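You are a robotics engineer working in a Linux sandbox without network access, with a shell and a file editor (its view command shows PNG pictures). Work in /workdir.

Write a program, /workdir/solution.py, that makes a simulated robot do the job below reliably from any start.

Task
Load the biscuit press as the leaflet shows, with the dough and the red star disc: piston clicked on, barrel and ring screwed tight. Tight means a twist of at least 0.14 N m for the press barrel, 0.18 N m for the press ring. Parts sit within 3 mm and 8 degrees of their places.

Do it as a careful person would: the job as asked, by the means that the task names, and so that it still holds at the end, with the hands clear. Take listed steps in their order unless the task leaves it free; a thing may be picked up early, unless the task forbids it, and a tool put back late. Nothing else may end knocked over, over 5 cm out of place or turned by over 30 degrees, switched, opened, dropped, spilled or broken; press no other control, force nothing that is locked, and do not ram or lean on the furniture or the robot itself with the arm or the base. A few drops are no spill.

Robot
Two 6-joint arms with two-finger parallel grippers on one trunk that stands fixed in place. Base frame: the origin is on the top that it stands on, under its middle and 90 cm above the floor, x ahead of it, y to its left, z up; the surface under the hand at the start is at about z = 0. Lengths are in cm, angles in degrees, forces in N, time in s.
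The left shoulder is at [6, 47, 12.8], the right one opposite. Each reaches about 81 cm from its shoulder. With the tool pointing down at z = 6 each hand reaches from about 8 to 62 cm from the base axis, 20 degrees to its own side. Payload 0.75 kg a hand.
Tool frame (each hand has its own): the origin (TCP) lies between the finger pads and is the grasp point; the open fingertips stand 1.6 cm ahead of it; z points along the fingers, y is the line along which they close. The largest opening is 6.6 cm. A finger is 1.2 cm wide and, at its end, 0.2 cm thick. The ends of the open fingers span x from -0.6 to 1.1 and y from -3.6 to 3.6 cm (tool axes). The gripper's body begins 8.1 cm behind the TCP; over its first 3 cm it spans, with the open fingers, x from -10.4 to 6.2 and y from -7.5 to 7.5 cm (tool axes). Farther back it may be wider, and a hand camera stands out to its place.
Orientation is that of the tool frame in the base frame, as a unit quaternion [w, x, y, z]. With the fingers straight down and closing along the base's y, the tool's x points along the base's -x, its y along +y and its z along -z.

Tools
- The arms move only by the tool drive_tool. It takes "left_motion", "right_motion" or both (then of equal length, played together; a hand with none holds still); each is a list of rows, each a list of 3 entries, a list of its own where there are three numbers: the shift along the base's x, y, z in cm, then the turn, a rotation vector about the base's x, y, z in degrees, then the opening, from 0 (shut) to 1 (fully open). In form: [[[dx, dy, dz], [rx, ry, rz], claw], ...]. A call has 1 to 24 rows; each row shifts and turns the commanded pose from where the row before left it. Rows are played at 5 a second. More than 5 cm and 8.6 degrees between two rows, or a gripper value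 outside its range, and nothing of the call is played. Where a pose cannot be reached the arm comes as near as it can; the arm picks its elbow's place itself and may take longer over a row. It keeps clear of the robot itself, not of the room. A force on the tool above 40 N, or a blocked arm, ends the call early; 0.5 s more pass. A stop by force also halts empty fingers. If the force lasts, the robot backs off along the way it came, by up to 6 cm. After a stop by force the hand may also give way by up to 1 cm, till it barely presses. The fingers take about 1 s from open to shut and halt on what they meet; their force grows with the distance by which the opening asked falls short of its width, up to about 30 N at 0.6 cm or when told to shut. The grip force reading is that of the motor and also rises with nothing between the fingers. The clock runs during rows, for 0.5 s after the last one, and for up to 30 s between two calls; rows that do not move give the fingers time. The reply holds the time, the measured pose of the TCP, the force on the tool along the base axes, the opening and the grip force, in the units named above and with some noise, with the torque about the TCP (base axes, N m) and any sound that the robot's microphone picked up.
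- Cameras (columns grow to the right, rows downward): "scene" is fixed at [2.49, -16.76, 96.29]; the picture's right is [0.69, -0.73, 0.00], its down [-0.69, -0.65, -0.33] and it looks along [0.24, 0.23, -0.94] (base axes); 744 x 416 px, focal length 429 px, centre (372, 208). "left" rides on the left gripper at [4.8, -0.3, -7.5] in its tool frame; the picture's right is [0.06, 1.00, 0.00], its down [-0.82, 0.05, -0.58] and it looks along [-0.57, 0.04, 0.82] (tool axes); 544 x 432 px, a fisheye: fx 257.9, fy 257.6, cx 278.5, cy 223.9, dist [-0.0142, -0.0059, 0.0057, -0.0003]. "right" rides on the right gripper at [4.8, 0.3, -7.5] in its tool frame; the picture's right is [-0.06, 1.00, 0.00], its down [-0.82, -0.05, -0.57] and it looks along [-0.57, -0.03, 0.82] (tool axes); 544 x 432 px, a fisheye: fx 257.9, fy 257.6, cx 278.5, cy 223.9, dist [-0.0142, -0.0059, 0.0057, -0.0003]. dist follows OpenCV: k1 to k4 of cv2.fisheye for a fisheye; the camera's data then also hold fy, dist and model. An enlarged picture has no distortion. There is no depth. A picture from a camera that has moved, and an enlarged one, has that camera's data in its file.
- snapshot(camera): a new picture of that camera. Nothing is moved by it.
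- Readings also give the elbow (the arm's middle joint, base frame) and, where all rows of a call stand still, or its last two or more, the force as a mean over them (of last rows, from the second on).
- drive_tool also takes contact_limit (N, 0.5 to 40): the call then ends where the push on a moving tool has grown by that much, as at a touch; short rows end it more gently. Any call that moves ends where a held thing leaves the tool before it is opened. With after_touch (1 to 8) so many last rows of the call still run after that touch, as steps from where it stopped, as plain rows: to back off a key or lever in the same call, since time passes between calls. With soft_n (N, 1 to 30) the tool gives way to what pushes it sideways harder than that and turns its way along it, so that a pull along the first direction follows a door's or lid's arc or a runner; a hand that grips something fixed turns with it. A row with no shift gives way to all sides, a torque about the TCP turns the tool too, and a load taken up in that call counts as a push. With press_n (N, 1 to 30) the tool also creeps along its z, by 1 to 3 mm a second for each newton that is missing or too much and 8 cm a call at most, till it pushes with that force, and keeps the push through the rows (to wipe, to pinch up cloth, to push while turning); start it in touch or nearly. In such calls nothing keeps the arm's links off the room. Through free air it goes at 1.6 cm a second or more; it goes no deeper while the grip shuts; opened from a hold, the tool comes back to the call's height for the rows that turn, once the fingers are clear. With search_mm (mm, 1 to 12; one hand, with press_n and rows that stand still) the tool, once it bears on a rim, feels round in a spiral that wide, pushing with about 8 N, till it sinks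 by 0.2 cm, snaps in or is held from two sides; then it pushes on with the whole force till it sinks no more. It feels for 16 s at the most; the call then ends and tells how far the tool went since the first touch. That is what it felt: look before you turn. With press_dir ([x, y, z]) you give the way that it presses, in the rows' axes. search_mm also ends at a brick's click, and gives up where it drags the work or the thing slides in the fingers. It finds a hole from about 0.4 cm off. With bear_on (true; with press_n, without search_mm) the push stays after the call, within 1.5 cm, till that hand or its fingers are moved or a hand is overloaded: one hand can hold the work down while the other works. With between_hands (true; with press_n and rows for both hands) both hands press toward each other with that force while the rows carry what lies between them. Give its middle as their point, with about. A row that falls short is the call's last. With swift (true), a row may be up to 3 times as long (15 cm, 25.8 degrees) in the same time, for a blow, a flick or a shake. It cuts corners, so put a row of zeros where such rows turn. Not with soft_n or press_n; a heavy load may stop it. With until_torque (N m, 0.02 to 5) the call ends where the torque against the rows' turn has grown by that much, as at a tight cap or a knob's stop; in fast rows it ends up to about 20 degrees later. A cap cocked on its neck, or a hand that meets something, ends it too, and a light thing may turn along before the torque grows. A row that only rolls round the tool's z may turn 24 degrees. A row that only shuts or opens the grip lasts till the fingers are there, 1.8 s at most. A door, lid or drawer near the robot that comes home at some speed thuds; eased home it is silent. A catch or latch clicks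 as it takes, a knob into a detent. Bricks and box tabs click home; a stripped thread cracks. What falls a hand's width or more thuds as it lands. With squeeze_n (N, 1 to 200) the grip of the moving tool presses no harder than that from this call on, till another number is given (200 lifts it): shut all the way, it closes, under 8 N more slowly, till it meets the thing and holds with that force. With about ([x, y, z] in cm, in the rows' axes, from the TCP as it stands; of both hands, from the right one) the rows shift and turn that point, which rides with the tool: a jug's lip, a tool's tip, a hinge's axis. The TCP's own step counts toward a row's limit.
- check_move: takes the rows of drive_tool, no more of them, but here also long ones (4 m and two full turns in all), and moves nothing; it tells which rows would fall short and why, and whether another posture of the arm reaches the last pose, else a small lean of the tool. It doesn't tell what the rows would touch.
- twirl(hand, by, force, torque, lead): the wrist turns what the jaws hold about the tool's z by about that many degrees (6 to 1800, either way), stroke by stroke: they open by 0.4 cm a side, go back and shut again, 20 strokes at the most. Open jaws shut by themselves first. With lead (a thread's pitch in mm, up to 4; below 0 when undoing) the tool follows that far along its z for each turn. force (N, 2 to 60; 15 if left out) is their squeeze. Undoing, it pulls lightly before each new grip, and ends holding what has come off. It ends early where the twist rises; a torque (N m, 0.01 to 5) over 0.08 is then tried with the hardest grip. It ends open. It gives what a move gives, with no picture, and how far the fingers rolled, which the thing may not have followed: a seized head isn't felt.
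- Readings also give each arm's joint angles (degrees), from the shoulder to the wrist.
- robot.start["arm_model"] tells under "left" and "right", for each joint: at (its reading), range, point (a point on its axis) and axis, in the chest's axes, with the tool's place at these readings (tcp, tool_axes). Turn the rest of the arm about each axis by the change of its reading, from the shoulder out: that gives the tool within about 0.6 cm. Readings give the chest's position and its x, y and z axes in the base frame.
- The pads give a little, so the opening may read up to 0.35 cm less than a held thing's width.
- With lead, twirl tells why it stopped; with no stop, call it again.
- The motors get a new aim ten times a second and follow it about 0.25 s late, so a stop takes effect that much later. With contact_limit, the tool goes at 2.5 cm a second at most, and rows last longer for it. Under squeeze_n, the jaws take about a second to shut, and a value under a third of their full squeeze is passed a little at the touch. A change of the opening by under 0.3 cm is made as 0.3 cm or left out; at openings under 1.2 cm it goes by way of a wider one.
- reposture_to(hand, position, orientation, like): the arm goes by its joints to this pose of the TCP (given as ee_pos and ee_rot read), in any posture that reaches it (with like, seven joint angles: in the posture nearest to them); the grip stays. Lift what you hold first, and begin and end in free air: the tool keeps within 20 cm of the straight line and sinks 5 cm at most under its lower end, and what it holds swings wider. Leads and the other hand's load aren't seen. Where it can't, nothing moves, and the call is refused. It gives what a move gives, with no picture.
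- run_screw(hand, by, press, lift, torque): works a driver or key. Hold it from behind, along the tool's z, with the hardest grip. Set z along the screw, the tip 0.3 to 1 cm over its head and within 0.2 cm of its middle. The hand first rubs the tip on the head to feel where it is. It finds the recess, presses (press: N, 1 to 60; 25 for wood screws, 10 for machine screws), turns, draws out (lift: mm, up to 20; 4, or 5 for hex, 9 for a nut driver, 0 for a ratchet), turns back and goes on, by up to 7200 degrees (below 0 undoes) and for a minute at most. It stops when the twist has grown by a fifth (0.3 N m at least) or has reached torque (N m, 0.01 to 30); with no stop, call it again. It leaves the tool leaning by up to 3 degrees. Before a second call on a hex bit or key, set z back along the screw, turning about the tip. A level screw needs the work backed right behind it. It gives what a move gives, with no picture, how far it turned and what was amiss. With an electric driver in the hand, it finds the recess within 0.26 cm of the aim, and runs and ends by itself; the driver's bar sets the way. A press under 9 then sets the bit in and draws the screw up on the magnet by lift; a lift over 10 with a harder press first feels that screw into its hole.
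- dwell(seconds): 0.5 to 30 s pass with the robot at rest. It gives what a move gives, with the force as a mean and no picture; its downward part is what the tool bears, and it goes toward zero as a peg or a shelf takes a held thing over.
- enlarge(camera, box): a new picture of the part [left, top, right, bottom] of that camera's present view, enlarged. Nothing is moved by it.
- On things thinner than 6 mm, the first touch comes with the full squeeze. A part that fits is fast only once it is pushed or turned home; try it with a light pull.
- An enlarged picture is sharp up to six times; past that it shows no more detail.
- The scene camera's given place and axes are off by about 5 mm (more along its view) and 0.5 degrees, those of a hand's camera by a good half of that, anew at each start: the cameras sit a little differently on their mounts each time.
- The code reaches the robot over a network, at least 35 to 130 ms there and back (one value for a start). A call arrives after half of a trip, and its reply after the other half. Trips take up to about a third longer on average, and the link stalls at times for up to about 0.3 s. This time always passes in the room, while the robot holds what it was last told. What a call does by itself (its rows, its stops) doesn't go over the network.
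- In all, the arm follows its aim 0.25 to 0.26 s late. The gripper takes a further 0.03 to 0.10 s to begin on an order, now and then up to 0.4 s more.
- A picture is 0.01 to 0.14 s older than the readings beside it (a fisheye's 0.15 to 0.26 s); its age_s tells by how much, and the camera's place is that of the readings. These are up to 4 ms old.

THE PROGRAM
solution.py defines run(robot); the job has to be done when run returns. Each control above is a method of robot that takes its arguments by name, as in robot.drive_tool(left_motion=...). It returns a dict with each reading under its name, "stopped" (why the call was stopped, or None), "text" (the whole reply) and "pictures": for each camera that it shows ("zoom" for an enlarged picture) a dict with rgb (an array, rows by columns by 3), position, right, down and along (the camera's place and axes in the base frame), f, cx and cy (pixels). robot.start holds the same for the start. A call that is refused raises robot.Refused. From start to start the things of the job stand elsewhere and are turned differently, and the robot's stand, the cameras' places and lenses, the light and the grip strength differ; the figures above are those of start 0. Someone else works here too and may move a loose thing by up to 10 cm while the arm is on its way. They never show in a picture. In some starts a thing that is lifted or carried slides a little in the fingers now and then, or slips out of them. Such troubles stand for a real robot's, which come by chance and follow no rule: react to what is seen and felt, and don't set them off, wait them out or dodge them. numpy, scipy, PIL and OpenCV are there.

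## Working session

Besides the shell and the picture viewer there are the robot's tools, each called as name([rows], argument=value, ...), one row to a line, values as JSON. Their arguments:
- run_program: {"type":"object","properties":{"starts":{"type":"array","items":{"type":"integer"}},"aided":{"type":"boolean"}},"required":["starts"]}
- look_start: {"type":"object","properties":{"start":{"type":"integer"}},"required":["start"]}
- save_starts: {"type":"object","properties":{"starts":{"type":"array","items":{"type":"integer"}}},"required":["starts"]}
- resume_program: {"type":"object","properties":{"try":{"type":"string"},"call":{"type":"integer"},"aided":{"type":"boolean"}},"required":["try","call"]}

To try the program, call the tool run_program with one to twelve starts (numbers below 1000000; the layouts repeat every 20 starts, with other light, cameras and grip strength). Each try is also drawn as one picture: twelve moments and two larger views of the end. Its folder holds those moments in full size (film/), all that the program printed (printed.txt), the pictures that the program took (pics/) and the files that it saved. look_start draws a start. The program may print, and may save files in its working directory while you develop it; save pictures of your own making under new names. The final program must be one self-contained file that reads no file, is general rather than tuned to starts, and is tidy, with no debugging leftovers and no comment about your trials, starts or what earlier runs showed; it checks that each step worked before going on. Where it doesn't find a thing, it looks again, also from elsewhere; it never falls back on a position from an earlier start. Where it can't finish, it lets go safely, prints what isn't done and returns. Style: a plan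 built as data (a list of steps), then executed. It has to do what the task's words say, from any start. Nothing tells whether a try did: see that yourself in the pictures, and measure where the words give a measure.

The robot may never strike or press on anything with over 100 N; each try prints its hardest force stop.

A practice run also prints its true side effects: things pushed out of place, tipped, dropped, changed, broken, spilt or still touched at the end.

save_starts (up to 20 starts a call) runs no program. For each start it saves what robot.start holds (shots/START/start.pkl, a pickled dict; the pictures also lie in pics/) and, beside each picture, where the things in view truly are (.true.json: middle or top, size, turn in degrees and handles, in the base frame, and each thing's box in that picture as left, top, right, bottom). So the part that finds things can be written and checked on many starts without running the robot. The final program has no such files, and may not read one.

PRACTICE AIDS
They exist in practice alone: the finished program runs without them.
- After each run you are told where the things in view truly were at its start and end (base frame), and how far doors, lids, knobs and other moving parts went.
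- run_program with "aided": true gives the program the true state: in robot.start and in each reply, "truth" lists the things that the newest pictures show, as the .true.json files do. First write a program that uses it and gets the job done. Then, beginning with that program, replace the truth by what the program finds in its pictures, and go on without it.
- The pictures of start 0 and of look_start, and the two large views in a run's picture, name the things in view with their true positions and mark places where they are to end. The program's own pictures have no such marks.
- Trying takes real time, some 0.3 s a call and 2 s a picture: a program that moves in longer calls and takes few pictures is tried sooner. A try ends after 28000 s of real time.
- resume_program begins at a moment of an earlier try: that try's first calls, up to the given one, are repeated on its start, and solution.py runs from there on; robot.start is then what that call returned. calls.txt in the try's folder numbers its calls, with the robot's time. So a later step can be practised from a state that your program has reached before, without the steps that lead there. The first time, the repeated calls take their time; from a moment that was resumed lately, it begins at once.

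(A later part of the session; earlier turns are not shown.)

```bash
        """Opens the hand and lifts it by that much."""
        arm.ease_off()
        arm.set_opening(arm.WIDEST)
        arm.held = None
        arm.rise(clear)

    def insert(self, arm, lean):
        """Lowers the held part into its place on the press; where it meets a rim, lifts it and tries again."""
        part, mouth = PARTS[arm.held], self.shape("head").height
        rotation = hand_rotation(arm.facing(self.on_press(0)), lean)
        self.travel(arm, peering(carrying(arm.grasp, self.on_press(mouth), rotation)).raised(1))
        self.sight(arm, "head", 1.5)
        for miss in [np.zeros(3)] * 3 + list(circle(0.12, 0, 4)):
            arm.descend(peering(carrying(arm.grasp, self.on_press(mouth), rotation)).raised(-1), within=0.3)
            self.check_grip(arm)
            press = self.sight_top(arm).shifted(miss)
            arm.descend(carrying(arm.grasp, press.at(mouth + 0.25), rotation), arm.grasp.p, within=0.06)
            short = arm.descend(carrying(arm.grasp, press.at(part.rest), rotation), arm.grasp.p, 0.3, stride=0.35)
            self.estimates.loosen("head", [0.2, 0.2, 0])
            if short < 0.3:
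                return
            arm.ease_off()
            arm.rise(mouth - part.rest - short + 1)
            arm.move(peering(carrying(arm.grasp, self.on_press(mouth), rotation)), speed=1)
            self.sight(arm, "head", 0.8)
        raise Trouble(f"the {arm.held} does not go into its place")

    def come_over(self, name, aside):
        """Brings the nearer hand upright over the top of the press. Gives the arm, its yaw and the press's pose."""
        top = self.shape("head").height
        arm = self.upright_arm(top + 2)
        if arm is None:
            raise Trouble("the press is out of reach")
        yaw = arm.facing(self.on_press(0)) + aside
        self.travel(arm, gripping(Pose(self.on_press(top)), 2, yaw))
        self.sight(arm, "head", 1.2)
        arm.descend(gripping(Pose(self.on_press(top)), 0.7, yaw), within=0.15)
        self.fitted[name] = self.height_on_press(arm, name)
        return arm, yaw, self.sight_top(arm)

    def grip_to_turn(self, name):
        arm, yaw, press = self.come_over(name, 158)
        if arm.descend(gripping(press, self.fitted[name] + PARTS[name].grip, yaw), within=0.08, stride=0.4) > 0.45:
            raise Trouble(f"the fingers met something at the {name}")
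        arm.set_opening(0)
        self.estimates.loosen("head", [0.5, 0.5, 0])
        if abs(arm.opening() - PARTS[name].width) > 0.3:
            raise Trouble(f"the {name} is not held as it should be")
        return arm, press.p

    def leave_press(self, arm):
        arm.ease_off()
        shift = np.r_[arm.pose().p[:2] - self.on_press(0)[:2], 0.0]
        self.places["head"] = self.places["head"].shifted(shift)
        self.let_go(arm, self.on_press(self.shape("head").height)[2] + 0.7 - arm.pose().at(Fingers.TIP)[2])

    # the steps

    def prepare(self, _):
        for arm in sorted(self.arms, key=lambda arm: abs(arm.pose().p[1])):
            self.park(arm)
            if not arm.calibrate_mount():
                raise Trouble(f"the {arm.side} fingers do not show clearly")

    def put_on(self, name):
        self.find("head", name)
        transfer = self.plan_transfer(name, self.on_press(self.shape("head").height))
        self.take(name, transfer)
        self.insert(transfer.arm, transfer.lean)
        part = PARTS[name]
        self.let_go(transfer.arm, SHAPES[name].height - part.grip + 1.0)
        self.fitted[name] = part.seat if name == "dough" else part.rest
        if abs(self.height_on_press(transfer.arm, name) - self.fitted[name]) > 0.3:
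            raise Trouble(f"the {name} does not sit right")

    def click(self, name):
        arm, yaw, press = self.come_over(name, 0)
        arm.set_opening(2.4)
        goal = gripping(press, self.shape("head").height, yaw) * Pose([-0.3, 0, 0])
        arm.descend(goal.raised(0.1), within=0.08)
        for _ in range(20):
            if self.snapped or arm.bearing() > 31:
                break
            arm.bear(goal.p, 40)
        self.estimates.loosen("head", [0.5, 0.5, 0])
        arm.ease_off()
        arm.rise(1.0)
        arm.set_opening(arm.WIDEST)
        if not self.snapped:
            raise Trouble(f"the {name} did not click")
        self.fitted[name] = PARTS[name].seat

    def screw(self, name):
        twists = []
        for _ in range(7):
            arm, spot = self.grip_to_turn(name)
            seated, start = False, arm.roll()
            while arm.roll() < 125 and not seated:
                seated = arm.bear(spot, 6, 40, until_torque=0.1)
                twists.append(arm.twist())
                seated |= twists[-1] > np.median(twists) + 0.12
            self.fitted[name] = max(PARTS[name].seat, self.fitted[name] - PITCH * (arm.roll() - start) / 360)
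            self.leave_press(arm)
            if seated and self.height_on_press(arm, name) < PARTS[name].seat + 0.2:
                self.fitted[name], self.free_twist[name] = PARTS[name].seat, float(np.median(twists))
                return
        raise Trouble(f"the {name} does not run down its thread")

    def tighten(self, name):
        arm, spot = self.grip_to_turn(name)
        needed, lowest = self.free_twist[name] + PARTS[name].twist + 0.06, arm.pose().p[2] - 0.6
        twists, force = [0.0] * 3, 10.0
        while np.mean(twists[-3:]) < needed and arm.pose().p[2] > lowest and len(twists) < 40:
            arm.bear(spot, force, 5 if arm.bearing() > 6 else 0)
            twists.append(arm.twist())
            force = min(20.0, force + 0.5)
        self.leave_press(arm)
        if np.mean(twists[-3:]) < needed:
            raise Trouble(f"the {name} is not tight")

    def clear_away(self, _):
        for arm in self.arms:
            self.park(arm)

    def recover(self):
        """After trouble: sets down what is held, and gets the hands open and clear."""
        for arm in self.arms:
            if arm.claw < 1 or arm.pose().p[2] < 24:
                self.let_go(arm, 3)


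PLAN = [
    (Cell.prepare, "cameras"),
    (Cell.put_on, "piston"),
    (Cell.click, "piston"),
    (Cell.put_on, "barrel"),
    (Cell.screw, "barrel"),
    (Cell.tighten, "barrel"),
    (Cell.put_on, "dough"),
    (Cell.put_on, "disc"),
    (Cell.put_on, "ring"),
    (Cell.screw, "ring"),
    (Cell.tighten, "ring"),
    (Cell.clear_away, "hands"),
]
EOF
cat > exp/dbg.py <<'EOF'


# ======================= development add-on (not in the final build)
import pickle, time, traceback
np.set_printoptions(precision=2,suppress=True,linewidth=200)
class D: n=0; calls=0; tag=''; cell=None; log=None; stops=None
def note(*a): print(*a); print(*a,file=D.log)
def detail(*a): print(*a,file=D.log)
def overlay(camera,shape,fit,blockers=()):
    im=camera.tones.astype('u1').copy()
    _,px,n,_=shown_edges(camera,shape,fit.pose,blockers,7)
    if len(px):
        o,w=edge_peaks(camera,px,n,4); k=(w*np.exp(-.5*o**2)).max(1)
        for q,kk in zip(px,k): cv2.circle(im,tuple(np.round(q).astype(int)),1,(0,255,0) if kk>.3 else (255,0,255),-1)
    return im
_find_shape=find_shape
def find_shape(camera,shape,guess,reach,spread,blockers=()):
    fit=_find_shape(camera,shape,guess,reach,spread,blockers); D.n+=1
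    who=traceback.extract_stack()[-2].name
    if who=='measure': who=traceback.extract_stack()[-3].name
    cv2.imwrite(f'o{D.n:03d}_{who}.jpg',overlay(camera,shape,fit,blockers)[...,::-1])
    detail(f'   [{D.n}] {who} mid',fit.pose.at(shape.middle),'moved',fit.pose.at(shape.middle)-guess.at(shape.middle),'tilt',np.degrees(fit.pose.axis[:2]),'match %.2f seen %.2f'%(fit.match,fit.seen))
    return fit
class Counter:
    def __init__(s,robot): s.r=robot; s.start=robot.start; s.Refused=robot.Refused
    def __getattr__(s,k):
        def f(**a):
            D.calls+=1; r=getattr(s.r,k)(**a)
            if k=='drive_tool':
                c=D.cell; c.readings=r
                for arm in c.arms:
                    m=a.get(arm.side+'_motion')
                    if m:
                        st=[f.name for f in traceback.extract_stack() if f.name not in('f','drive','play','step','wrapped')]
                        p=arm.pose()
                        detail(f"      {D.calls} {st[-2]}.{st[-1]} {arm.side[0]} n{len(m)} t{r['time']:.0f}",p.p,'lean',np.degrees(-p.axis[:2]),'roll %.0f N %.1f T %.2f w %.2f g %.0f'%(arm.roll(),arm.bearing(),arm.twist(),arm.opening(),arm.reading('grip_force')),*(['foot',(p*arm.grasp).p] if arm.held else []))
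                extra=[l for l in r['text'].split('\n') if not l.startswith(('left','right','chest','time','truth','stops so far'))]
                if extra: note('   TEXT',D.calls,extra)
            return r
        return f
TN={'piston':'press piston','ring':'press ring','barrel':'press barrel','head':'biscuit press head','disc':'star disc','dough':'dough roll'}
def truths(c):
    T={}
    for cam in('scene','left','right'):
        for t in c.robot.snapshot(camera=cam).get('truth',[]): T[t['name']]=t
        if all(n in T for n in TN.values()): break
    return {n:T[t] for n,t in TN.items() if t in T}
def show_truth(c,tag=''):
    if 'truth' in c.robot.start:
        for n,t in truths(c).items(): detail('   TRUTH',tag,n,t['centre'],'yaw',t['yaw'],'tilt',t['tilt'],t['foot_top_z'])
def truth_find(self,*names):
    if all(n in self.places for n in names): return
    T=truths(self)
    if not self.places: T={**{n:t for n,tn in TN.items() for t in self.robot.start['truth'] if t['name']==tn},**T}
    for n,t in T.items():
        if n not in self.places and n not in self.fitted:
            note('   found',n,t['centre'],t['tilt'],t['foot_top_z'])
            self.places[n]=Pose([*t['centre'][:2],t['foot_top_z'][0]]); self.estimates.reset(n,self.places[n].p,[.5,.5,.02 if n=='head' else .3])
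def wrap_method(cls,name,show=lambda r:r,out=note):
    f=getattr(cls,name)
    def wrapped(self,*a,**k):
        r=f(self,*a,**k); out('  ',name,*[x for x in a if isinstance(x,str)],'->',show(r)); return r
    setattr(cls,name,wrapped)
wrap_method(Cell,'plan_transfer',lambda t:'%s yaw %.0f lean %.0f cost %.1f'%(t.arm.side,t.yaw,t.lean,t.cost))
wrap_method(Cell,'height_on_press',lambda z:'%.2f'%z)
wrap_method(Arm,'descend',lambda z:'%.2f'%z,detail)
def checkpoint(c,tag):
    def plain(v):
        if isinstance(v,Pose): return ('POSE',v.p,v.R)
        if isinstance(v,dict): return {k:plain(x) for k,x in v.items()}
        return v
    pickle.dump((D.calls,D.n,c.robot.start,plain({k:v for k,v in c.__dict__.items() if k not in('robot','arms','estimates')}),c.estimates.__dict__,[plain({k:a.__dict__[k] for k in('looked_from','claw','held','grasp')}) for a in c.arms]),open(f'ck_{tag}.pkl','wb'))
def restore(robot,path):
    def rich(v):
        if isinstance(v,tuple) and v and v[0]=='POSE': return Pose(v[1],v[2])
        if isinstance(v,dict): return {k:rich(x) for k,x in v.items()}
        return v
    D.calls,D.n,start,state,E,arms=pickle.load(open(path,'rb'))
    r=Counter(robot); r.start=start; c=Cell(r); c.__dict__.update(rich(state)); c.estimates.__dict__.update(E)
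    for a,d in zip(c.arms,arms): a.__dict__.update(rich(d))
    return c
EOF
cat > exp/r1.py <<'EOF'
Cell.find=truth_find
RESUME=None
def run(robot):
    D.log=open('detail.txt','w',buffering=1)
    first=0
    if RESUME: c=restore(robot,RESUME[0]); first=RESUME[1]
    else: c=Cell(Counter(robot))
    D.cell=c
    if not RESUME: c.find('head')
    for k,(step,name) in enumerate(PLAN):
        if k<first: continue
        checkpoint(c,k); note(f'STEP {k} {step.__name__} {name} call {D.calls} t {c.readings["time"]}')
        try: step(c,name)
        except Trouble as e:
            note('TROUBLE',e,'call',D.calls); checkpoint(c,'trouble'); show_truth(c); return
        show_truth(c)
    note('DONE',c.readings['time'],D.calls)
EOF
cat > build.sh <<'EOF'
#!/bin/bash
cd /workdir; cat src/[a-e]_*.py "$@" > solution.py; python3 -m py_compile solution.py
EOF
./build.sh exp/dbg.py exp/r1.py && cat > dev/plan_test.py <<'EOF'
import sys,pickle,time,numpy as np
sys.path.insert(0,'/workdir'); import solution as S
S.D.log=open('/dev/null','w')
for n in map(int,sys.argv[1:]):
    class Rb: start=pickle.load(open(f'/workdir/shots/{n}/start.pkl','rb'))
    c=S.Cell(Rb); txt=open('/workdir/layouts.txt').read().split('--- ')[n+1]
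    import re
    for k,t in S.TN.items():
        v=[eval(x) for x in re.findall(r'\[.*?\]',[l for l in txt.split('\n') if l.strip().startswith(t+' [')][0])]
        c.places[k]=S.Pose([*v[0][:2],v[2][0]])
    print('---',n,c.places['head'].p); t0=time.time()
    for k in('piston','barrel','dough','disc','ring'):
        try: c.plan_transfer(k,c.on_press(c.shape('head').height))
        except S.Trouble as e: print(e)
        c.places.pop(k); c.fitted[k]=S.PARTS[k].seat
    a=c.upright_arm(21.5); print('   upright',a and a.side,'%.1fs'%(time.time()-t0))
EOF
python3 dev/plan_test.py $(seq 0 19) | sed 's/plan_transfer//' | tr '\n' ' ' | sed 's/---/\n/g; s/  */ /g; s/-> //g'
```

```text
 0 [22.4 -5.9 0. ] piston left yaw -75 lean 18 cost 8.8 barrel left yaw -42 lean 31 cost 9.9 dough right yaw 48 lean 18 cost 9.1 disc right yaw 55 lean 10 cost 7.6 ring left yaw -18 lean 31 cost 8.3 upright right 1.6s 
 1 [13.9 -2.2 0. ] piston left yaw -20 lean 18 cost 11.0 barrel left yaw -49 lean 18 cost 8.4 dough right yaw 60 lean 18 cost 7.9 disc right yaw 71 lean 10 cost 6.8 ring left yaw -62 lean 18 cost 5.9 upright right 1.9s 
 2 [18. -5. 0.] piston right yaw 91 lean 31 cost 13.5 barrel left yaw -54 lean 25 cost 9.1 dough right yaw 49 lean 18 cost 7.1 disc right yaw 67 lean 0 cost 5.6 ring left yaw -55 lean 25 cost 7.4 upright right 1.7s 
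 3 [18.4 0.6 0. ] piston left yaw -12 lean 37 cost 9.8 barrel left yaw -42 lean 18 cost 8.3 dough right yaw 55 lean 25 cost 9.5 disc right yaw 66 lean 18 cost 8.2 ring left yaw -54 lean 18 cost 5.4 upright left 1.7s 
 4 [22.7 -3.4 0. ] piston left yaw -78 lean 18 cost 7.1 barrel left yaw -55 lean 25 cost 8.7 dough right yaw 59 lean 18 cost 8.2 disc right yaw 71 lean 10 cost 6.8 ring left yaw -43 lean 25 cost 6.3 upright right 1.7s 
 5 [18. 0.9 0. ] piston left yaw -63 lean 0 cost 6.7 barrel left yaw -39 lean 18 cost 8.3 dough right yaw 56 lean 25 cost 9.2 disc right yaw 66 lean 18 cost 8.2 ring left yaw -48 lean 18 cost 5.6 upright left 1.7s 
 6 [19.7 -4.3 0. ] piston left yaw 53 lean 10 cost 11.5 barrel left yaw -53 lean 25 cost 9.9 dough right yaw 37 lean 18 cost 7.7 disc right yaw 59 lean 10 cost 6.5 ring left yaw -74 lean 25 cost 7.5 upright right 1.7s 
 7 [23.2 2.7 0. ] piston left yaw -9 lean 25 cost 9.7 barrel left yaw -39 lean 18 cost 8.4 dough right yaw 57 lean 31 cost 9.6 disc right yaw 66 lean 25 cost 8.5 ring left yaw -47 lean 10 cost 5.7 upright left 1.6s 
 8 [24.2 -9.9 0. ] piston left yaw 6 lean 31 cost 12.6 barrel left yaw -44 lean 37 cost 11.1 dough right yaw 38 lean 10 cost 8.6 disc right yaw 50 lean 0 cost 6.6 ring left yaw -19 lean 37 cost 9.2 upright right 1.4s 
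 9 [27.3 1.3 0. ] piston left yaw -121 lean 0 cost 9.0 barrel left yaw -43 lean 18 cost 8.5 dough right yaw 53 lean 31 cost 9.5 disc right yaw 66 lean 25 cost 8.2 ring left yaw -51 lean 18 cost 5.8 upright left 1.5s 
 10 [19. -1.2 0. ] piston left yaw -101 lean 0 cost 10.7 barrel left yaw -39 lean 18 cost 9.0 dough right yaw 49 lean 25 cost 8.9 disc right yaw 63 lean 10 cost 7.1 ring left yaw -52 lean 18 cost 6.9 upright right 1.7s 
 11 [15.6 -3. 0. ] piston left yaw -112 lean 0 cost 9.3 barrel left yaw -62 lean 18 cost 8.2 dough right yaw 67 lean 18 cost 7.8 disc right yaw 79 lean 10 cost 6.8 ring left yaw -78 lean 18 cost 5.8 upright right 1.9s 
 12 [21.1 -8.2 0. ] piston left yaw -24 lean 25 cost 13.6 barrel left yaw -59 lean 31 cost 9.7 dough right yaw 48 lean 10 cost 7.4 disc right yaw 48 lean 0 cost 6.1 ring left yaw -81 lean 43 cost 7.8 upright right 1.6s 
 13 [20.1 -0.6 0. ] piston left yaw -2 lean 25 cost 10.3 barrel left yaw -48 lean 18 cost 8.7 dough right yaw 55 lean 25 cost 8.3 disc right yaw 68 lean 18 cost 7.2 ring left yaw -61 lean 18 cost 6.3 upright right 1.7s 
 14 [18.5 0.5 0. ] piston left yaw -113 lean 0 cost 7.2 barrel left yaw -48 lean 18 cost 8.2 dough right yaw 59 lean 25 cost 8.2 disc right yaw 70 lean 18 cost 7.3 ring left yaw -58 lean 18 cost 6.0 upright left 1.7s 
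 15 [30.5 -8.6 0. ] piston right yaw 68 lean 31 cost 13.5 barrel left yaw -61 lean 43 cost 11.5 dough right yaw 38 lean 18 cost 8.9 disc right yaw 50 lean 10 cost 6.9 ring left yaw -82 lean 43 cost 9.6 upright right 1.5s 
 16 [28. -6.8 0. ] piston left yaw -49 lean 25 cost 10.3 barrel left yaw -48 lean 37 cost 10.6 dough right yaw 43 lean 18 cost 8.2 disc right yaw 56 lean 10 cost 6.4 ring left yaw -25 lean 37 cost 8.8 upright right 1.5s 
 17 [22.7 0.1 0. ] piston left yaw -26 lean 31 cost 10.0 barrel left yaw -43 lean 18 cost 9.6 dough right yaw 42 lean 25 cost 9.3 disc right yaw 56 lean 18 cost 7.9 ring left yaw -51 lean 18 cost 6.7 upright left 1.7s 
 18 [25.6 -4.8 0. ] piston left yaw -31 lean 18 cost 12.3 barrel left yaw -46 lean 31 cost 9.9 dough right yaw 46 lean 18 cost 7.7 disc right yaw 58 lean 10 cost 6.3 ring left yaw -30 lean 31 cost 8.7 upright right 1.6s 
 19 [24.6 8.3 0. ] piston left yaw -111 lean 0 cost 6.5 barrel left yaw -32 lean 0 cost 7.5 dough right yaw 87 lean 43 cost 11.8 disc right yaw 99 lean 37 cost 10.5 ring left yaw -36 lean 0 cost 4.7 upright left 1.7s 
```

```bash
cd /workdir && ./build.sh exp/dbg.py exp/r1.py && wc -l solution.py
```

```text
1095 solution.py
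```

run_program(starts=[3,9,15], aided=true)

```text
start 3: the program ran to its end; ended at 19 s after 18 calls; force stops 0; side effects: none; picture: runs/017_start3/film.png
truly, at the start (base frame, cm): biscuit press head middle [18.4, 0.6, 4.4], turned 19.0 degrees; dough roll middle [29.5, -13.9, 4.3], turned -43.0 degrees; star disc middle [21.0, -13.2, 1.9], turned -90.0 degrees; press piston middle [25.0, 18.0, 1.3], turned 3.0 degrees; press barrel middle [30.8, 24.8, 6.4], turned -82.0 degrees; press ring middle [18.6, 29.4, 1.3], turned -65.0 degrees; press parts tray middle [25.9, 24.1, 0.6], turned -82.0 degrees; press disc tray middle [26.0, -18.0, 0.7], turned -90.0 degrees; bar disc middle [31.0, -22.8, 1.9], turned -90.0 degrees; flower disc middle [21.0, -22.8, 1.9], turned -90.0 degrees; biscuit press leaflet middle [60.3, 11.2, 13.3], turned -89.0 degrees
truly, at the end (base frame, cm): biscuit press head middle [18.4, 0.6, 4.4], turned 19.0 degrees; dough roll middle [29.5, -13.9, 4.3], turned -43.0 degrees; star disc middle [21.0, -13.2, 1.9], turned -90.0 degrees; press piston middle [32.0, 19.0, 1.3], turned 5.0 degrees; press barrel middle [30.8, 24.8, 6.4], turned -82.0 degrees; press ring middle [18.6, 29.4, 1.3], turned -65.0 degrees; press parts tray middle [25.9, 24.1, 0.6], turned -82.0 degrees; flower disc middle [21.0, -22.8, 1.9], turned -90.0 degrees; bar disc middle [31.0, -22.8, 1.9], turned -90.0 degrees; press disc tray middle [26.0, -18.0, 0.7], turned -90.0 degrees; biscuit press leaflet middle [60.3, 11.2, 13.3], turned -89.0 degrees; chopping board middle [60.0, -32.0, 0.7], turned 90.0 degrees
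   found piston [25.0, 18.0, 1.3] 0 [0.4, 2.2]
   found ring [18.6, 29.4, 1.3] 0 [0.4, 2.2]
   found barrel [30.8, 24.8, 6.4] 0 [0.4, 12.4]
   found head [18.4, 0.6, 4.4] 0 [0.0, 8.7]
   found disc [21.0, -13.2, 1.9] 0 [1.4, 2.4]
   found dough [29.5, -13.9, 4.3] 0 [0.4, 8.2]
STEP 0 prepare cameras call 1 t 0.0
STEP 1 put_on piston call 6 t 6.3
   plan_transfer piston -> left yaw -12 lean 37 cost 9.8
TROUBLE the piston is not where it was call 17

start 9: the program ran to its end; ended at 134 s after 129 calls; force stops 0; side effects: none; picture: runs/017_start9/film.png
truly, at the start (base frame, cm): biscuit press head middle [27.3, 1.3, 4.4], turned 129.0 degrees; dough roll middle [29.7, -15.2, 4.3], turned -167.0 degrees; star disc middle [20.8, -14.2, 1.9], turned -81.0 degrees; press piston middle [21.0, 19.5, 1.3], turned -90.0 degrees; press barrel middle [31.0, 24.0, 6.4], turned -90.0 degrees; press ring middle [21.0, 28.5, 1.3], turned -90.0 degrees; biscuit press leaflet middle [51.3, 16.3, 13.3], turned -95.0 degrees; press parts tray middle [26.0, 24.0, 0.6], turned -90.0 degrees; bar disc middle [32.3, -22.1, 1.9], turned -81.0 degrees; press disc tray middle [26.5, -18.2, 0.7], turned -81.0 degrees; flower disc middle [22.4, -23.7, 1.9], turned -81.0 degrees; chopping board middle [60.0, -32.0, 0.7], turned 90.0 degrees
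truly, at the end (base frame, cm): biscuit press head middle [27.2, 1.3, 4.4], turned 129.0 degrees; dough roll middle [29.7, -15.2, 4.3], turned -167.0 degrees; star disc middle [20.8, -14.2, 1.9], turned -81.0 degrees; press piston middle [27.2, 1.3, 8.4], turned -35.0 degrees; press barrel middle [31.4, 24.0, 6.4], turned -92.0 degrees; press ring middle [21.0, 28.5, 1.3], turned -90.0 degrees; press parts tray middle [26.0, 24.0, 0.6], turned -90.0 degrees; biscuit press leaflet middle [51.3, 16.3, 13.3], turned -95.0 degrees; flower disc middle [22.4, -23.7, 1.9], turned -81.0 degrees; bar disc middle [32.3, -22.1, 1.9], turned -81.0 degrees; press disc tray middle [26.5, -18.2, 0.7], turned -81.0 degrees; chopping board middle [60.0, -32.0, 0.7], turned 90.0 degrees
   found piston [21.0, 19.5, 1.3] 0 [0.4, 2.2]
   found ring [21.0, 28.5, 1.3] 0 [0.4, 2.2]
   found barrel [31.0, 24.0, 6.4] 0 [0.4, 12.4]
   found head [27.3, 1.3, 4.4] 0 [0.0, 8.7]
   found disc [20.8, -14.2, 1.9] 0 [1.4, 2.4]
   found dough [29.7, -15.2, 4.3] 0 [0.4, 8.2]
STEP 0 prepare cameras call 1 t 0.0
STEP 1 put_on piston call 6 t 6.9
   plan_transfer piston -> left yaw -121 lean 0 cost 9.0
   height_on_press piston -> 7.82
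STEP 2 click piston call 62 t 66.4
   height_on_press piston -> 7.69
   TEXT 87 ['heard: snap']
STEP 3 put_on barrel call 101 t 103.2
   plan_transfer barrel -> left yaw -43 lean 18 cost 8.5
   TEXT 128 ['stopped in row 4 (left hand): the held thing left the tool; the commanded pose is now the measured one']
TROUBLE stopped in row 4 (left hand): the held thing left the tool; the commanded pose is now the measured one call 128

start 15: the program ran to its end; ended at 126 s after 124 calls; force stops 0; side effects: none; picture: runs/017_start15/film.png
truly, at the start (base frame, cm): biscuit press head middle [30.5, -8.6, 4.4], turned 70.0 degrees; dough roll middle [36.0, -23.2, 4.3], turned -90.0 degrees; star disc middle [26.0, -23.2, 1.9], turned -90.0 degrees; press piston middle [29.3, 10.4, 1.3], turned -109.0 degrees; press barrel middle [38.2, 14.1, 6.4], turned -91.0 degrees; press ring middle [28.3, 18.8, 1.3], turned -91.0 degrees; bar disc middle [36.0, -32.8, 1.9], turned -90.0 degrees; press disc tray middle [31.0, -28.0, 0.7], turned -90.0 degrees; flower disc middle [26.0, -32.8, 1.9], turned -90.0 degrees; press parts tray middle [33.2, 14.2, 0.6], turned -91.0 degrees; biscuit press leaflet middle [59.5, 1.3, 13.3], turned -81.0 degrees; chopping board middle [65.0, -42.0, 0.7], turned 90.0 degrees
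truly, at the end (base frame, cm): biscuit press head middle [30.4, -8.7, 4.4], turned 70.0 degrees; dough roll middle [36.0, -23.2, 4.3], turned -90.0 degrees; star disc middle [26.0, -23.2, 1.9], turned -90.0 degrees; press piston middle [30.4, -8.8, 8.4], turned -116.0 degrees; press barrel middle [37.4, 10.9, 6.4], turned -95.0 degrees; press ring middle [28.3, 18.8, 1.3], turned -91.0 degrees; press parts tray middle [33.2, 14.2, 0.6], turned -91.0 degrees; flower disc middle [26.0, -32.8, 1.9], turned -90.0 degrees; biscuit press leaflet middle [59.5, 1.3, 13.3], turned -81.0 degrees; bar disc middle [36.0, -32.8, 1.9], turned -90.0 degrees; press disc tray middle [31.0, -28.0, 0.7], turned -90.0 degrees
   found piston [29.3, 10.4, 1.3] 0 [0.4, 2.2]
   found ring [28.3, 18.8, 1.3] 0 [0.4, 2.2]
   found barrel [38.2, 14.1, 6.4] 0 [0.4, 12.4]
   found head [30.5, -8.6, 4.4] 0 [0.0, 8.7]
   found disc [26.0, -23.2, 1.9] 0 [1.4, 2.4]
   found dough [36.0, -23.2, 4.3] 0 [0.4, 8.2]
STEP 0 prepare cameras call 1 t 0.0
STEP 1 put_on piston call 6 t 6.8
   plan_transfer piston -> right yaw 68 lean 31 cost 13.5
   height_on_press piston -> 7.71
STEP 2 click piston call 63 t 63.3
   height_on_press piston -> 7.68
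   TEXT 82 ['heard: snap']
STEP 3 put_on barrel call 95 t 92.0
   plan_transfer barrel -> left yaw -61 lean 43 cost 11.5
   TEXT 123 ['stopped in row 7 (left hand): the held thing left the tool; the commanded pose is now the measured one']
TROUBLE stopped in row 7 (left hand): the held thing left the tool; the commanded pose is now the measured one call 123
```

```bash
cd /workdir && cut -c1-170 runs/017_start15/detail.txt | sed -n '1,400p' | grep -v TRUTH | sed 's/  */ /g'
```

```text
 found piston [29.3, 10.4, 1.3] 0 [0.4, 2.2]
 found ring [28.3, 18.8, 1.3] 0 [0.4, 2.2]
 found barrel [38.2, 14.1, 6.4] 0 [0.4, 12.4]
 found head [30.5, -8.6, 4.4] 0 [0.0, 8.7]
 found disc [26.0, -23.2, 1.9] 0 [1.4, 2.4]
 found dough [36.0, -23.2, 4.3] 0 [0.4, 8.2]
STEP 0 prepare cameras call 1 t 0.0
 2 go.move l n17 t4 [24.07 36.02 26.68] lean [0.64 1.01] roll 1 N -7.6 T 0.04 w 6.60 g 0
 [1] calibrate_mount mid [24.33 36.16 25.59] moved [0.33 0.13 0.51] tilt [-0.55 -0.87] match 0.95 seen 1.00
 4 go.move r n10 t7 [ 24.2 -35.94 26.28] lean [ 0.04 -0.58] roll -0 N -6.4 T -0.03 w 6.60 g 0
 [2] calibrate_mount mid [ 24.72 -35.93 24.92] moved [0.53 0.06 0.21] tilt [0.05 0.6 ] match 0.94 seen 1.00
STEP 1 put_on piston call 6 t 6.8
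 plan_transfer piston -> right yaw 68 lean 31 cost 13.5
 7 go.move r n23 t12 [28.93 9.49 9.27] lean [-10.78 -26.35] roll 0 N 3.5 T -0.08 w 6.60 g 0
 [3] sight mid [29.79 9.5 1.05] moved [ 0.49 -0.9 -0.51] tilt [-2.41 2.83] match 0.85 seen 1.00
 9 take.descend r n7 t15 [29.27 10.3 7.97] lean [-11.37 -28.22] roll -2 N 3.4 T -0.08 w 6.60 g 0
 10 take.descend r n4 t16 [29.15 10.09 6.5 ] lean [-11.03 -27.27] roll -2 N 3.3 T 0.01 w 6.60 g 0
 11 take.descend r n2 t17 [29.13 10.04 5.69] lean [-10.91 -27.29] roll -2 N 2.5 T 0.00 w 6.60 g 0
 12 take.descend r n1 t18 [29.14 10.08 5.42] lean [-11.18 -27.4 ] roll -2 N 3.4 T -0.07 w 6.60 g 0
 13 take.descend r n1 t19 [29.12 10.04 5.05] lean [-11.18 -27.2 ] roll -2 N 4.2 T -0.13 w 6.60 g 0
 descend -> 0.05
 [4] sight mid [29.31 10.44 1.49] moved [ 0.02 -0.02 -0.08] tilt [-0.07 0.09] match 0.89 seen 1.00
 15 take.descend r n2 t20 [28.95 10.12 4.69] lean [-11.09 -27.48] roll -3 N 3.8 T 0.09 w 6.60 g 0
 16 take.descend r n2 t21 [29.17 10.01 4.3 ] lean [-11.16 -27.29] roll -4 N 3.7 T -0.00 w 6.60 g 0
 17 take.descend r n2 t22 [29.18 10.03 3.94] lean [-11.02 -27.33] roll -3 N 3.2 T -0.05 w 6.60 g 0
 18 take.descend r n2 t23 [29.2 10.06 3.57] lean [-11.02 -27.33] roll -3 N 3.1 T -0.11 w 6.60 g 0
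 19 take.descend r n1 t23 [29.21 9.96 3.32] lean [-11.07 -27.3 ] roll -3 N 3.8 T -0.09 w 6.60 g 0
 20 take.descend r n1 t24 [29.26 10.01 3. ] lean [-11.29 -27.5 ] roll -3 N 3.0 T -0.10 w 6.60 g 0
 21 take.descend r n1 t25 [29.12 9.96 2.84] lean [-11.21 -27.38] roll -3 N 3.2 T -0.06 w 6.60 g 0
 descend -> -0.24
 22 take.ease_off r n1 t26 [29.04 9.81 2.63] lean [-11.11 -26.87] roll -3 N 0.9 T -0.01 w 6.60 g 0
 23 take.set_opening r n3 t27 [28.86 9.81 2.61] lean [-10.86 -26.78] roll -4 N 1.7 T 0.09 w 4.12 g 28
 24 take.rise r n2 t28 [28.83 9.76 2.59] lean [-10.81 -26.67] roll -4 N 0.0 T 0.06 w 4.12 g 28 foot [29.28 10.37 0.37]
 25 take.rise r n2 t29 [28.8 9.68 2.58] lean [-10.49 -26.19] roll -4 N -3.0 T 0.09 w 4.12 g 28 foot [29.24 10.26 0.36]
 26 take.rise r n2 t30 [28.89 9.68 2.66] lean [-10.9 -26.1] roll -3 N -2.8 T 0.00 w 4.12 g 28 foot [29.34 10.26 0.44]
 27 take.rise r n2 t31 [28.93 9.86 2.9 ] lean [-10.91 -26.7 ] roll -3 N -6.6 T 0.05 w 4.12 g 27 foot [29.38 10.47 0.69]
 28 take.rise r n2 t32 [28.92 9.88 3.39] lean [-10.95 -26.85] roll -3 N -6.7 T 0.09 w 4.12 g 27 foot [29.37 10.5 1.18]
 29 take.rise r n2 t33 [28.85 9.77 3.79] lean [-10.89 -26.72] roll -3 N -7.8 T 0.03 w 4.12 g 28 foot [29.3 10.38 1.58]
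 30 take.rise r n1 t34 [28.8 9.73 4.03] lean [-10.86 -26.55] roll -3 N -7.5 T 0.01 w 4.12 g 27 foot [29.26 10.33 1.82]
 [5] check_grip mid [29.17 10.42 2.99] moved [-0.09 0.08 0.02] tilt [-0.07 0.01] match 0.91 seen 0.95
 32 go.move r n12 t37 [30.4 -8.06 17.94] lean [-16.32 -25.59] roll -3 N -6.5 T 0.01 w 4.12 g 28 foot [30.91 -7.31 15.77]
 [6] sight mid [30.69 -8.43 6.74] moved [ 0.19 0.17 -0.08] tilt [0.04 0.17] match 0.85 seen 1.00
 34 insert.descend r n6 t39 [30.27 -9.07 16.55] lean [-15.73 -24.57] roll -3 N -1.5 T -0.06 w 4.12 g 28 foot [30.76 -8.35 14.36]
 35 insert.descend r n4 t41 [30.44 -8.9 15.84] lean [-16.04 -24.49] roll -3 N 3.5 T -0.06 w 4.12 g 27 foot [30.94 -8.18 13.65]
 36 insert.descend r n3 t42 [30.42 -8.84 15.05] lean [-15.59 -24.18] roll -4 N 3.9 T 0.01 w 4.12 g 28 foot [30.9 -8.15 12.85]
 37 insert.descend r n2 t43 [30.34 -8.85 14.54] lean [-15.58 -24.2 ] roll -4 N 3.5 T -0.06 w 4.12 g 28 foot [30.81 -8.15 12.34]
 38 insert.descend r n1 t44 [30.38 -8.78 14.26] lean [-15.56 -24.2 ] roll -4 N 3.6 T -0.07 w 4.12 g 27 foot [30.86 -8.09 12.06]
 descend -> 0.08
 [7] check_grip mid [30.89 -8.17 13.21] moved [ 0.03 -0.08 -0. ] tilt [-0.14 -0.09] match 0.86 seen 0.94
 [8] sight_top mid [30.68 -8.51 7.27] moved [ 0.03 -0.05 0.01] tilt [0.14 0.25] match 0.82 seen 1.00
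 41 insert.descend r n5 t46 [30.12 -9.22 12.79] lean [-15.59 -24.19] roll -4 N 3.3 T -0.12 w 4.12 g 28 foot [30.61 -8.52 10.58]
 42 insert.descend r n3 t47 [30.18 -9.2 11.93] lean [-15.67 -24.19] roll -3 N 3.9 T -0.10 w 4.12 g 27 foot [30.66 -8.49 9.73]
 43 insert.descend r n1 t48 [30.16 -9.21 11.54] lean [-15.62 -24.03] roll -3 N 3.4 T -0.08 w 4.10 g 27 foot [30.64 -8.52 9.34]
 44 insert.descend r n1 t48 [30.15 -9.2 11.29] lean [-15.69 -24.18] roll -3 N 4.0 T -0.04 w 4.10 g 28 foot [30.64 -8.5 9.08]
 45 insert.descend r n1 t49 [30.31 -9.25 11.17] lean [-15.37 -24.24] roll -4 N 3.6 T 0.09 w 4.10 g 28 foot [30.78 -8.54 8.96]
 46 insert.descend r n1 t50 [30.33 -9.31 11.07] lean [-15.65 -24.15] roll -4 N 2.7 T -0.07 w 4.10 g 27 foot [30.82 -8.61 8.86]
 47 insert.descend r n1 t51 [30.2 -9.14 11.08] lean [-15.69 -24.37] roll -3 N 2.3 T -0.09 w 4.10 g 28 foot [30.68 -8.43 8.88]
 48 insert.descend r n1 t51 [30.19 -9.27 11. ] lean [-15.72 -24.09] roll -3 N 1.9 T -0.16 w 4.10 g 27 foot [30.67 -8.57 8.8 ]
 descend -> -0.16
 49 insert.descend r n1 t52 [30.09 -9.17 10.77] lean [-15.48 -24.19] roll -4 N 3.3 T 0.09 w 4.10 g 28 foot [30.57 -8.47 8.57]
 50 insert.descend r n1 t53 [30.16 -9.14 10.41] lean [-15.43 -24.14] roll -4 N 3.9 T 0.09 w 4.10 g 28 foot [30.63 -8.44 8.21]
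 51 insert.descend r n1 t54 [30.19 -9.19 10.11] lean [-15.82 -24.36] roll -3 N 3.6 T -0.07 w 4.10 g 28 foot [30.68 -8.48 7.91]
 52 insert.descend r n1 t54 [30.16 -9.21 9.91] lean [-15.68 -24.19] roll -3 N 3.3 T 0.01 w 4.10 g 28 foot [30.64 -8.51 7.7 ]
 descend -> -0.00
 53 let_go.ease_off r n1 t55 [30.15 -9.23 9.9 ] lean [-15.65 -24.05] roll -3 N 1.6 T -0.00 w 4.10 g 28 foot [30.63 -8.53 7.69]
 54 let_go.ease_off r n1 t56 [30.11 -9.28 9.91] lean [-15.49 -23.86] roll -3 N 0.2 T 0.01 w 4.10 g 27 foot [30.59 -8.6 7.7 ]
 55 let_go.set_opening r n3 t58 [30.16 -9.33 9.9 ] lean [-15.34 -23.97] roll -4 N -1.0 T 0.07 w 6.60 g 0 foot [30.63 -8.63 7.69]
 56 let_go.rise r n2 t58 [30.03 -9.53 9.74] lean [-14.95 -23.38] roll -4 N -2.6 T 0.06 w 6.60 g 0
 57 let_go.rise r n2 t60 [30.1 -9.46 9.95] lean [-15.12 -23.28] roll -4 N -5.2 T 0.06 w 6.60 g 0
 58 let_go.rise r n2 t60 [30.21 -9.26 10.38] lean [-15.35 -23.9 ] roll -4 N -6.3 T 0.11 w 6.60 g 0
 59 let_go.rise r n2 t61 [30.17 -9.23 10.91] lean [-15.23 -24.31] roll -4 N -6.7 T 0.07 w 6.60 g 0
 60 let_go.rise r n2 t62 [30.21 -9.41 11.36] lean [-15.54 -24.04] roll -3 N -7.0 T -0.08 w 6.60 g 0
 61 let_go.rise r n2 t63 [30.25 -9.37 11.74] lean [-15.39 -23.9 ] roll -3 N -6.7 T -0.08 w 6.60 g 0
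 [9] height_on_press mid [30.63 -8.63 8.87] moved [-0.01 -0.16 0.01] tilt [-0.08 -0.1 ] match 0.84 seen 1.00
 height_on_press piston -> 7.71
STEP 2 click piston call 63 t 63.3
 64 go.move r n9 t66 [30.52 -8.12 13.97] lean [-0.04 -1.48] roll -4 N 3.0 T -0.00 w 6.60 g 0
 [10] sight mid [30.8 -8.65 7.48] moved [ 0.15 -0.18 0.1 ] tilt [-1.19 -0.08] match 0.63 seen 1.00
 66 come_over.descend r n3 t68 [30.65 -8.47 13.22] lean [-0.05 -0.4 ] roll -2 N 4.4 T 0.03 w 6.60 g 0
 67 come_over.descend r n2 t69 [30.52 -8.55 12.48] lean [-0.27 0. ] roll -2 N 4.3 T 0.03 w 6.60 g 0
 68 come_over.descend r n1 t69 [30.47 -8.62 12.15] lean [-0.18 0.06] roll -2 N 4.1 T -0.00 w 6.60 g 0
 69 come_over.descend r n1 t70 [30.51 -8.62 11.9 ] lean [ 0.28 -0.07] roll -2 N 3.5 T -0.01 w 6.60 g 0
 70 come_over.descend r n1 t71 [30.6 -8.66 11.76] lean [0.07 0.08] roll -2 N 4.3 T 0.01 w 6.60 g 0
 descend -> -0.03
 [11] height_on_press mid [30.55 -8.66 8.83] moved [ 0.01 -0.02 -0.02] tilt [0.13 0.36] match 0.62 seen 1.00
 height_on_press piston -> 7.68
 [12] sight_top mid [30.54 -8.65 8.17] moved [ 0. -0.02 -0.01] tilt [0.12 0.16] match 0.60 seen 1.00
 73 click.set_opening r n3 t73 [30.57 -8.67 11.71] lean [0.07 0.08] roll -2 N 3.1 T 0.01 w 2.44 g 0
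 74 click.descend r n2 t74 [30.6 -8.65 11.15] lean [0.35 0.51] roll -2 N 3.9 T 0.03 w 2.44 g 0
 75 click.descend r n1 t75 [30.7 -8.47 11.03] lean [0.11 0.24] roll -2 N 3.6 T 0.00 w 2.44 g 0
 descend -> -0.13
 76 click.bear r n1 t76 [30.82 -8.28 10.99] lean [-0.22 -0.34] roll -2 N 6.3 T 0.00 w 2.44 g 0
 77 click.bear r n1 t76 [30.86 -8.26 10.99] lean [-0.37 -0.55] roll -2 N 9.2 T -0.00 w 2.44 g 0
 78 click.bear r n1 t77 [30.85 -8.28 10.98] lean [-0.37 -0.55] roll -2 N 9.9 T -0.03 w 2.44 g 0
 79 click.bear r n1 t78 [30.83 -8.31 10.99] lean [-0.27 -0.5 ] roll -2 N 11.5 T 0.02 w 2.44 g 0
 80 click.bear r n1 t79 [30.79 -8.34 11. ] lean [-0.17 -0.44] roll -2 N 14.8 T -0.02 w 2.44 g 1
 81 click.bear r n1 t80 [30.79 -8.34 10.99] lean [-0.22 -0.34] roll -2 N 17.7 T -0.03 w 2.44 g 0
 82 click.bear r n1 t80 [30.82 -8.32 10.89] lean [-0.58 -0.14] roll -1 N 18.1 T -0.06 w 2.44 g 0
 TEXT 82 ['heard: snap']
 83 click.ease_off r n2 t81 [30.78 -8.36 10.89] lean [-0.33 -0.13] roll -1 N 13.0 T 0.01 w 2.44 g 0
 84 click.ease_off r n2 t82 [30.74 -8.4 10.87] lean [-0.09 0.39] roll -1 N 10.3 T -0.07 w 2.44 g 0
 85 click.ease_off r n2 t83 [30.69 -8.43 10.86] lean [0.01 0.45] roll -1 N 7.4 T -0.04 w 2.40 g 0
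 86 click.ease_off r n2 t84 [30.64 -8.46 10.88] lean [0. 0.7] roll -1 N 8.3 T -0.03 w 2.42 g 0
 87 click.ease_off r n2 t85 [30.64 -8.45 10.89] lean [-0.26 0.69] roll -1 N 2.4 T 0.05 w 2.40 g 0
 88 click.ease_off r n1 t86 [30.74 -8.26 10.89] lean [-0.48 0.17] roll -1 N 0.9 T 0.05 w 2.42 g 0
 89 click.rise r n2 t87 [30.73 -8.27 10.89] lean [-0.48 0.17] roll -1 N -4.5 T 0.04 w 2.44 g 0
 90 click.rise r n2 t88 [30.59 -8.44 11.04] lean [-0.14 0.74] roll -1 N -6.3 T 0.03 w 2.44 g 0
 91 click.rise r n2 t89 [30.76 -8.18 11.56] lean [-0.47 0.16] roll -1 N -6.7 T 0.00 w 2.44 g 0
 92 click.rise r n1 t90 [30.74 -8.21 11.61] lean [-0.53 0.27] roll -1 N -7.5 T -0.06 w 2.44 g 0
 93 click.rise r n1 t90 [30.72 -8.21 11.96] lean [-0.57 0.11] roll -1 N -7.2 T 0.01 w 2.44 g 0
 94 click.set_opening r n3 t92 [30.7 -8.15 12.07] lean [-0.36 -0.05] roll -1 N -7.3 T 0.01 w 6.60 g 0
STEP 3 put_on barrel call 95 t 92.0
 plan_transfer barrel -> left yaw -61 lean 43 cost 11.5
 96 go.move r n16 t96 [ 24.62 -35.5 27.51] lean [-2.78 -1.19] roll -2 N -8.2 T -0.00 w 6.60 g 0
 97 go.move l n17 t100 [37.7 14.95 19.49] lean [-18.97 33.66] roll 37 N 2.6 T -0.02 w 6.60 g 0
 [13] sight mid [38.06 13.83 7.71] moved [-0.14 -0.27 0.42] tilt [1.14 2.1 ] match 0.80 seen 0.77
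 99 take.descend l n6 t102 [37.84 14.42 17.73] lean [-19.14 34.45] roll 41 N 4.1 T -0.09 w 6.60 g 0
 100 take.descend l n4 t104 [37.79 14.76 16.45] lean [-19.2 34.39] roll 43 N 3.0 T -0.05 w 6.60 g 0
 101 take.descend l n2 t105 [37.83 14.83 15.78] lean [-19.04 34.02] roll 44 N 2.9 T 0.08 w 6.60 g 0
 102 take.descend l n1 t105 [37.83 14.9 15.45] lean [-19.13 34.05] roll 45 N 3.7 T -0.10 w 6.60 g 0
 103 take.descend l n1 t106 [37.92 14.87 15.13] lean [-19.48 34.05] roll 46 N 3.4 T -0.09 w 6.60 g 0
 descend -> 0.01
 [14] sight mid [38.16 14.25 7.3 ] moved [ 0.01 -0.02 0.01] tilt [-0.07 0.05] match 0.82 seen 0.94
 105 take.descend l n2 t107 [37.78 14.87 14.57] lean [-19.17 33.84] roll 46 N 1.7 T 0.05 w 6.60 g 0
 106 take.descend l n2 t108 [37.79 14.66 14.31] lean [-18.97 34.24] roll 49 N 3.7 T -0.10 w 6.60 g 0
 107 take.descend l n2 t109 [37.9 14.77 13.93] lean [-18.82 34.27] roll 50 N 2.9 T -0.08 w 6.60 g 0
 108 take.descend l n2 t110 [37.99 14.95 13.54] lean [-19.62 33.93] roll 50 N 2.9 T 0.05 w 6.60 g 0
 109 take.descend l n2 t111 [37.85 14.84 13.15] lean [-19.36 33.81] roll 51 N 3.5 T -0.13 w 6.60 g 0
 110 take.descend l n2 t112 [37.61 14.72 12.73] lean [-18.78 34.29] roll 53 N 2.4 T -0.11 w 6.60 g 0
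 111 take.descend l n1 t113 [37.81 14.76 12.4 ] lean [-19.15 34.35] roll 54 N 3.6 T -0.10 w 6.60 g 0
 112 take.descend l n1 t114 [37.9 14.98 12.18] lean [-19.25 33.67] roll 53 N 2.0 T 0.07 w 6.60 g 0
 113 take.descend l n1 t115 [37.83 14.81 12.19] lean [-19.06 34.06] roll 55 N 2.8 T -0.05 w 6.60 g 0
 descend -> -0.11
 114 take.ease_off l n1 t116 [37.88 14.96 12.11] lean [-19.32 33.75] roll 53 N -0.2 T 0.05 w 6.60 g 0
 115 take.set_opening l n3 t117 [37.87 14.94 12.11] lean [-19.21 33.72] roll 53 N 1.4 T 0.04 w 4.90 g 28
 116 take.rise l n2 t118 [37.83 14.97 12.12] lean [-18.88 33.47] roll 52 N -2.1 T 0.01 w 4.90 g 28 foot [38.07 14.38 0.38]
 117 take.rise l n2 t119 [37.77 14.95 12.16] lean [-18.37 33.42] roll 51 N -5.5 T -0.05 w 4.90 g 28 foot [37.88 14.39 0.42]
 118 take.rise l n2 t120 [37.94 14.9 12.52] lean [-19.13 33.7 ] roll 52 N -6.8 T 0.11 w 4.90 g 27 foot [38.2 14.21 0.79]
 119 take.rise l n2 t121 [37.97 15.05 12.95] lean [-19.53 33.5 ] roll 50 N -7.5 T 0.08 w 4.90 g 28 foot [38.3 14.4 1.22]
 120 take.rise l n2 t122 [37.82 14.89 13.34] lean [-19.08 33.71] roll 49 N -7.3 T -0.10 w 4.90 g 28 foot [38.1 14.23 1.6 ]
 121 take.rise l n1 t123 [37.79 14.86 13.62] lean [-19.03 33.81] roll 49 N -8.2 T 0.06 w 4.90 g 28 foot [38.06 14.17 1.89]
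 [15] check_grip mid [38.1 14.25 8.82] moved [0.02 0.07 0.05] tilt [-0.03 0.62] match 0.81 seen 1.00
 123 go.move l n14 t126 [34.33 3.83 21. ] lean [-19.34 34.98] roll 11 N 1.8 T -0.06 w 0.00 g 21 foot [35.09 2.93 9.35]
 TEXT 123 ['stopped in row 7 (left hand): the held thing left the tool; the commanded pose is now the measured one']
TROUBLE stopped in row 7 (left hand): the held thing left the tool; the commanded pose is now the measured one call 123
```

```bash
cd /workdir && grep -v TRUTH runs/017_start9/detail.txt | sed 's/  */ /g' | cut -c1-150 | tail -34; ls runs/017_start15 runs/017_start15/film
```

```text
 100 click.set_opening l n3 t103 [27.47 1.19 11.84] lean [-0.09 0.24] roll 2 N -5.4 T 0.00 w 6.60 g 0
STEP 3 put_on barrel call 101 t 103.2
 plan_transfer barrel -> left yaw -43 lean 18 cost 8.5
 102 go.move l n14 t107 [30.89 24.08 21.4 ] lean [-12.65 12.12] roll 2 N -5.9 T -0.02 w 6.60 g 0
 [13] sight mid [30.77 24.21 7.24] moved [-0.23 0.21 -0.05] tilt [1.29 0.41] match 0.80 seen 1.00
 104 take.descend l n8 t110 [30.93 24.37 18.77] lean [-13.55 12.36] roll -0 N -1.5 T 0.02 w 6.60 g 0
 105 take.descend l n5 t112 [30.85 24.45 17.45] lean [-13.39 12.24] roll -1 N 3.9 T -0.03 w 6.60 g 0
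 106 take.descend l n3 t113 [30.82 24.33 16.44] lean [-13.06 11.89] roll -1 N 4.0 T 0.05 w 6.60 g 0
 107 take.descend l n2 t114 [30.85 24.24 15.81] lean [-12.85 12.27] roll -0 N 4.1 T -0.04 w 6.60 g 0
 108 take.descend l n1 t115 [30.96 24.34 15.44] lean [-13.05 11.82] roll -1 N 4.1 T 0.05 w 6.60 g 0
 109 take.descend l n1 t116 [30.88 24.37 15.28] lean [-12.94 11.88] roll -1 N 2.5 T -0.05 w 6.60 g 0
 descend -> -0.01
 [14] sight mid [30.98 24.09 7.36] moved [-0.06 -0.08 -0.05] tilt [ 0.21 -0.01] match 0.87 seen 1.00
 111 take.descend l n2 t117 [30.79 24.22 14.86] lean [-13.04 11.92] roll -1 N 2.9 T 0.04 w 6.60 g 0
 112 take.descend l n2 t118 [30.82 24.25 14.48] lean [-12.88 11.93] roll -0 N 3.3 T -0.05 w 6.60 g 0
 113 take.descend l n2 t119 [30.92 24.26 14.12] lean [-13.11 12.22] roll -0 N 1.4 T -0.05 w 6.60 g 0
 114 take.descend l n2 t120 [30.9 24.26 13.73] lean [-13.03 12.19] roll -0 N 3.9 T 0.04 w 6.60 g 0
 115 take.descend l n2 t121 [30.86 24.32 13.36] lean [-13.03 12.18] roll -0 N 3.6 T 0.04 w 6.60 g 0
 116 take.descend l n2 t122 [30.86 24.27 13.01] lean [-13.19 11.79] roll -1 N 3.6 T 0.03 w 6.60 g 0
 117 take.descend l n1 t123 [30.75 24.2 12.6 ] lean [-12.98 12.17] roll -0 N 4.3 T -0.06 w 6.60 g 0
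 118 take.descend l n1 t124 [30.77 24.24 12.38] lean [-12.63 11.88] roll -0 N 3.6 T 0.05 w 6.60 g 0
 119 take.descend l n1 t125 [30.82 24.29 12.34] lean [-12.72 11.74] roll -1 N 2.5 T 0.05 w 6.60 g 0
 descend -> -0.17
 120 take.ease_off l n1 t126 [30.75 24.35 12.31] lean [-12.57 11.55] roll -1 N -1.9 T 0.07 w 6.60 g 0
 121 take.set_opening l n3 t127 [30.86 24.38 12.34] lean [-12.79 11.62] roll -1 N -0.9 T -0.09 w 4.93 g 32
 122 take.rise l n2 t128 [30.74 24.52 12.35] lean [-12.3 11.31] roll -1 N -4.7 T -0.03 w 4.93 g 33 foot [30.81 24.32 0.55]
 123 take.rise l n2 t129 [30.9 24.44 12.69] lean [-12.71 11.02] roll -2 N -7.0 T 0.07 w 4.93 g 33 foot [31.04 24.28 0.89]
 124 take.rise l n2 t130 [30.79 24.31 13.13] lean [-12.62 11.7 ] roll -0 N -6.7 T -0.02 w 4.93 g 33 foot [30.94 24.04 1.33]
 125 take.rise l n2 t131 [30.79 24.37 13.66] lean [-12.57 11.61] roll -1 N -7.6 T 0.03 w 4.93 g 33 foot [30.92 24.1 1.86]
 126 take.rise l n1 t132 [30.84 24.36 13.72] lean [-12.79 11.68] roll -1 N -7.0 T 0.07 w 4.93 g 33 foot [31.01 24.08 1.92]
 [15] check_grip mid [31.05 24.06 8.83] moved [ 0.03 -0.02 0.03] tilt [-0.02 0.84] match 0.89 seen 1.00
 128 go.move l n15 t134 [31.02 22.82 19.58] lean [-13.61 12.72] roll -2 N -0.1 T -0.02 w 0.00 g 23 foot [31.49 22.27 7.81]
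 TEXT 128 ['stopped in row 4 (left hand): the held thing left the tool; the commanded pose is now the measured one']
TROUBLE stopped in row 4 (left hand): the held thing left the tool; the commanded pose is now the measured one call 128
runs/017_start15:
calls.txt
ck_0.pkl
ck_1.pkl
ck_2.pkl
ck_3.pkl
ck_trouble.pkl
detail.txt
film
film.png
o001_calibrate_mount.jpg
o002_calibrate_mount.jpg
o003_sight.jpg
o004_sight.jpg
o005_check_grip.jpg
o006_sight.jpg
o007_check_grip.jpg
o008_sight_top.jpg
o009_height_on_press.jpg
o010_sight.jpg
o011_height_on_press.jpg
o012_sight_top.jpg
o013_sight.jpg
o014_sight.jpg
o015_check_grip.jpg
pics
printed.txt
solution.py

runs/017_start15/film:
00_0s.png
01_7s.png
02_18s.png
03_29s.png
04_43s.png
05_59s.png
06_69s.png
07_86s.png
08_92s.png
09_105s.png
10_126s.png
11_126s.png
```

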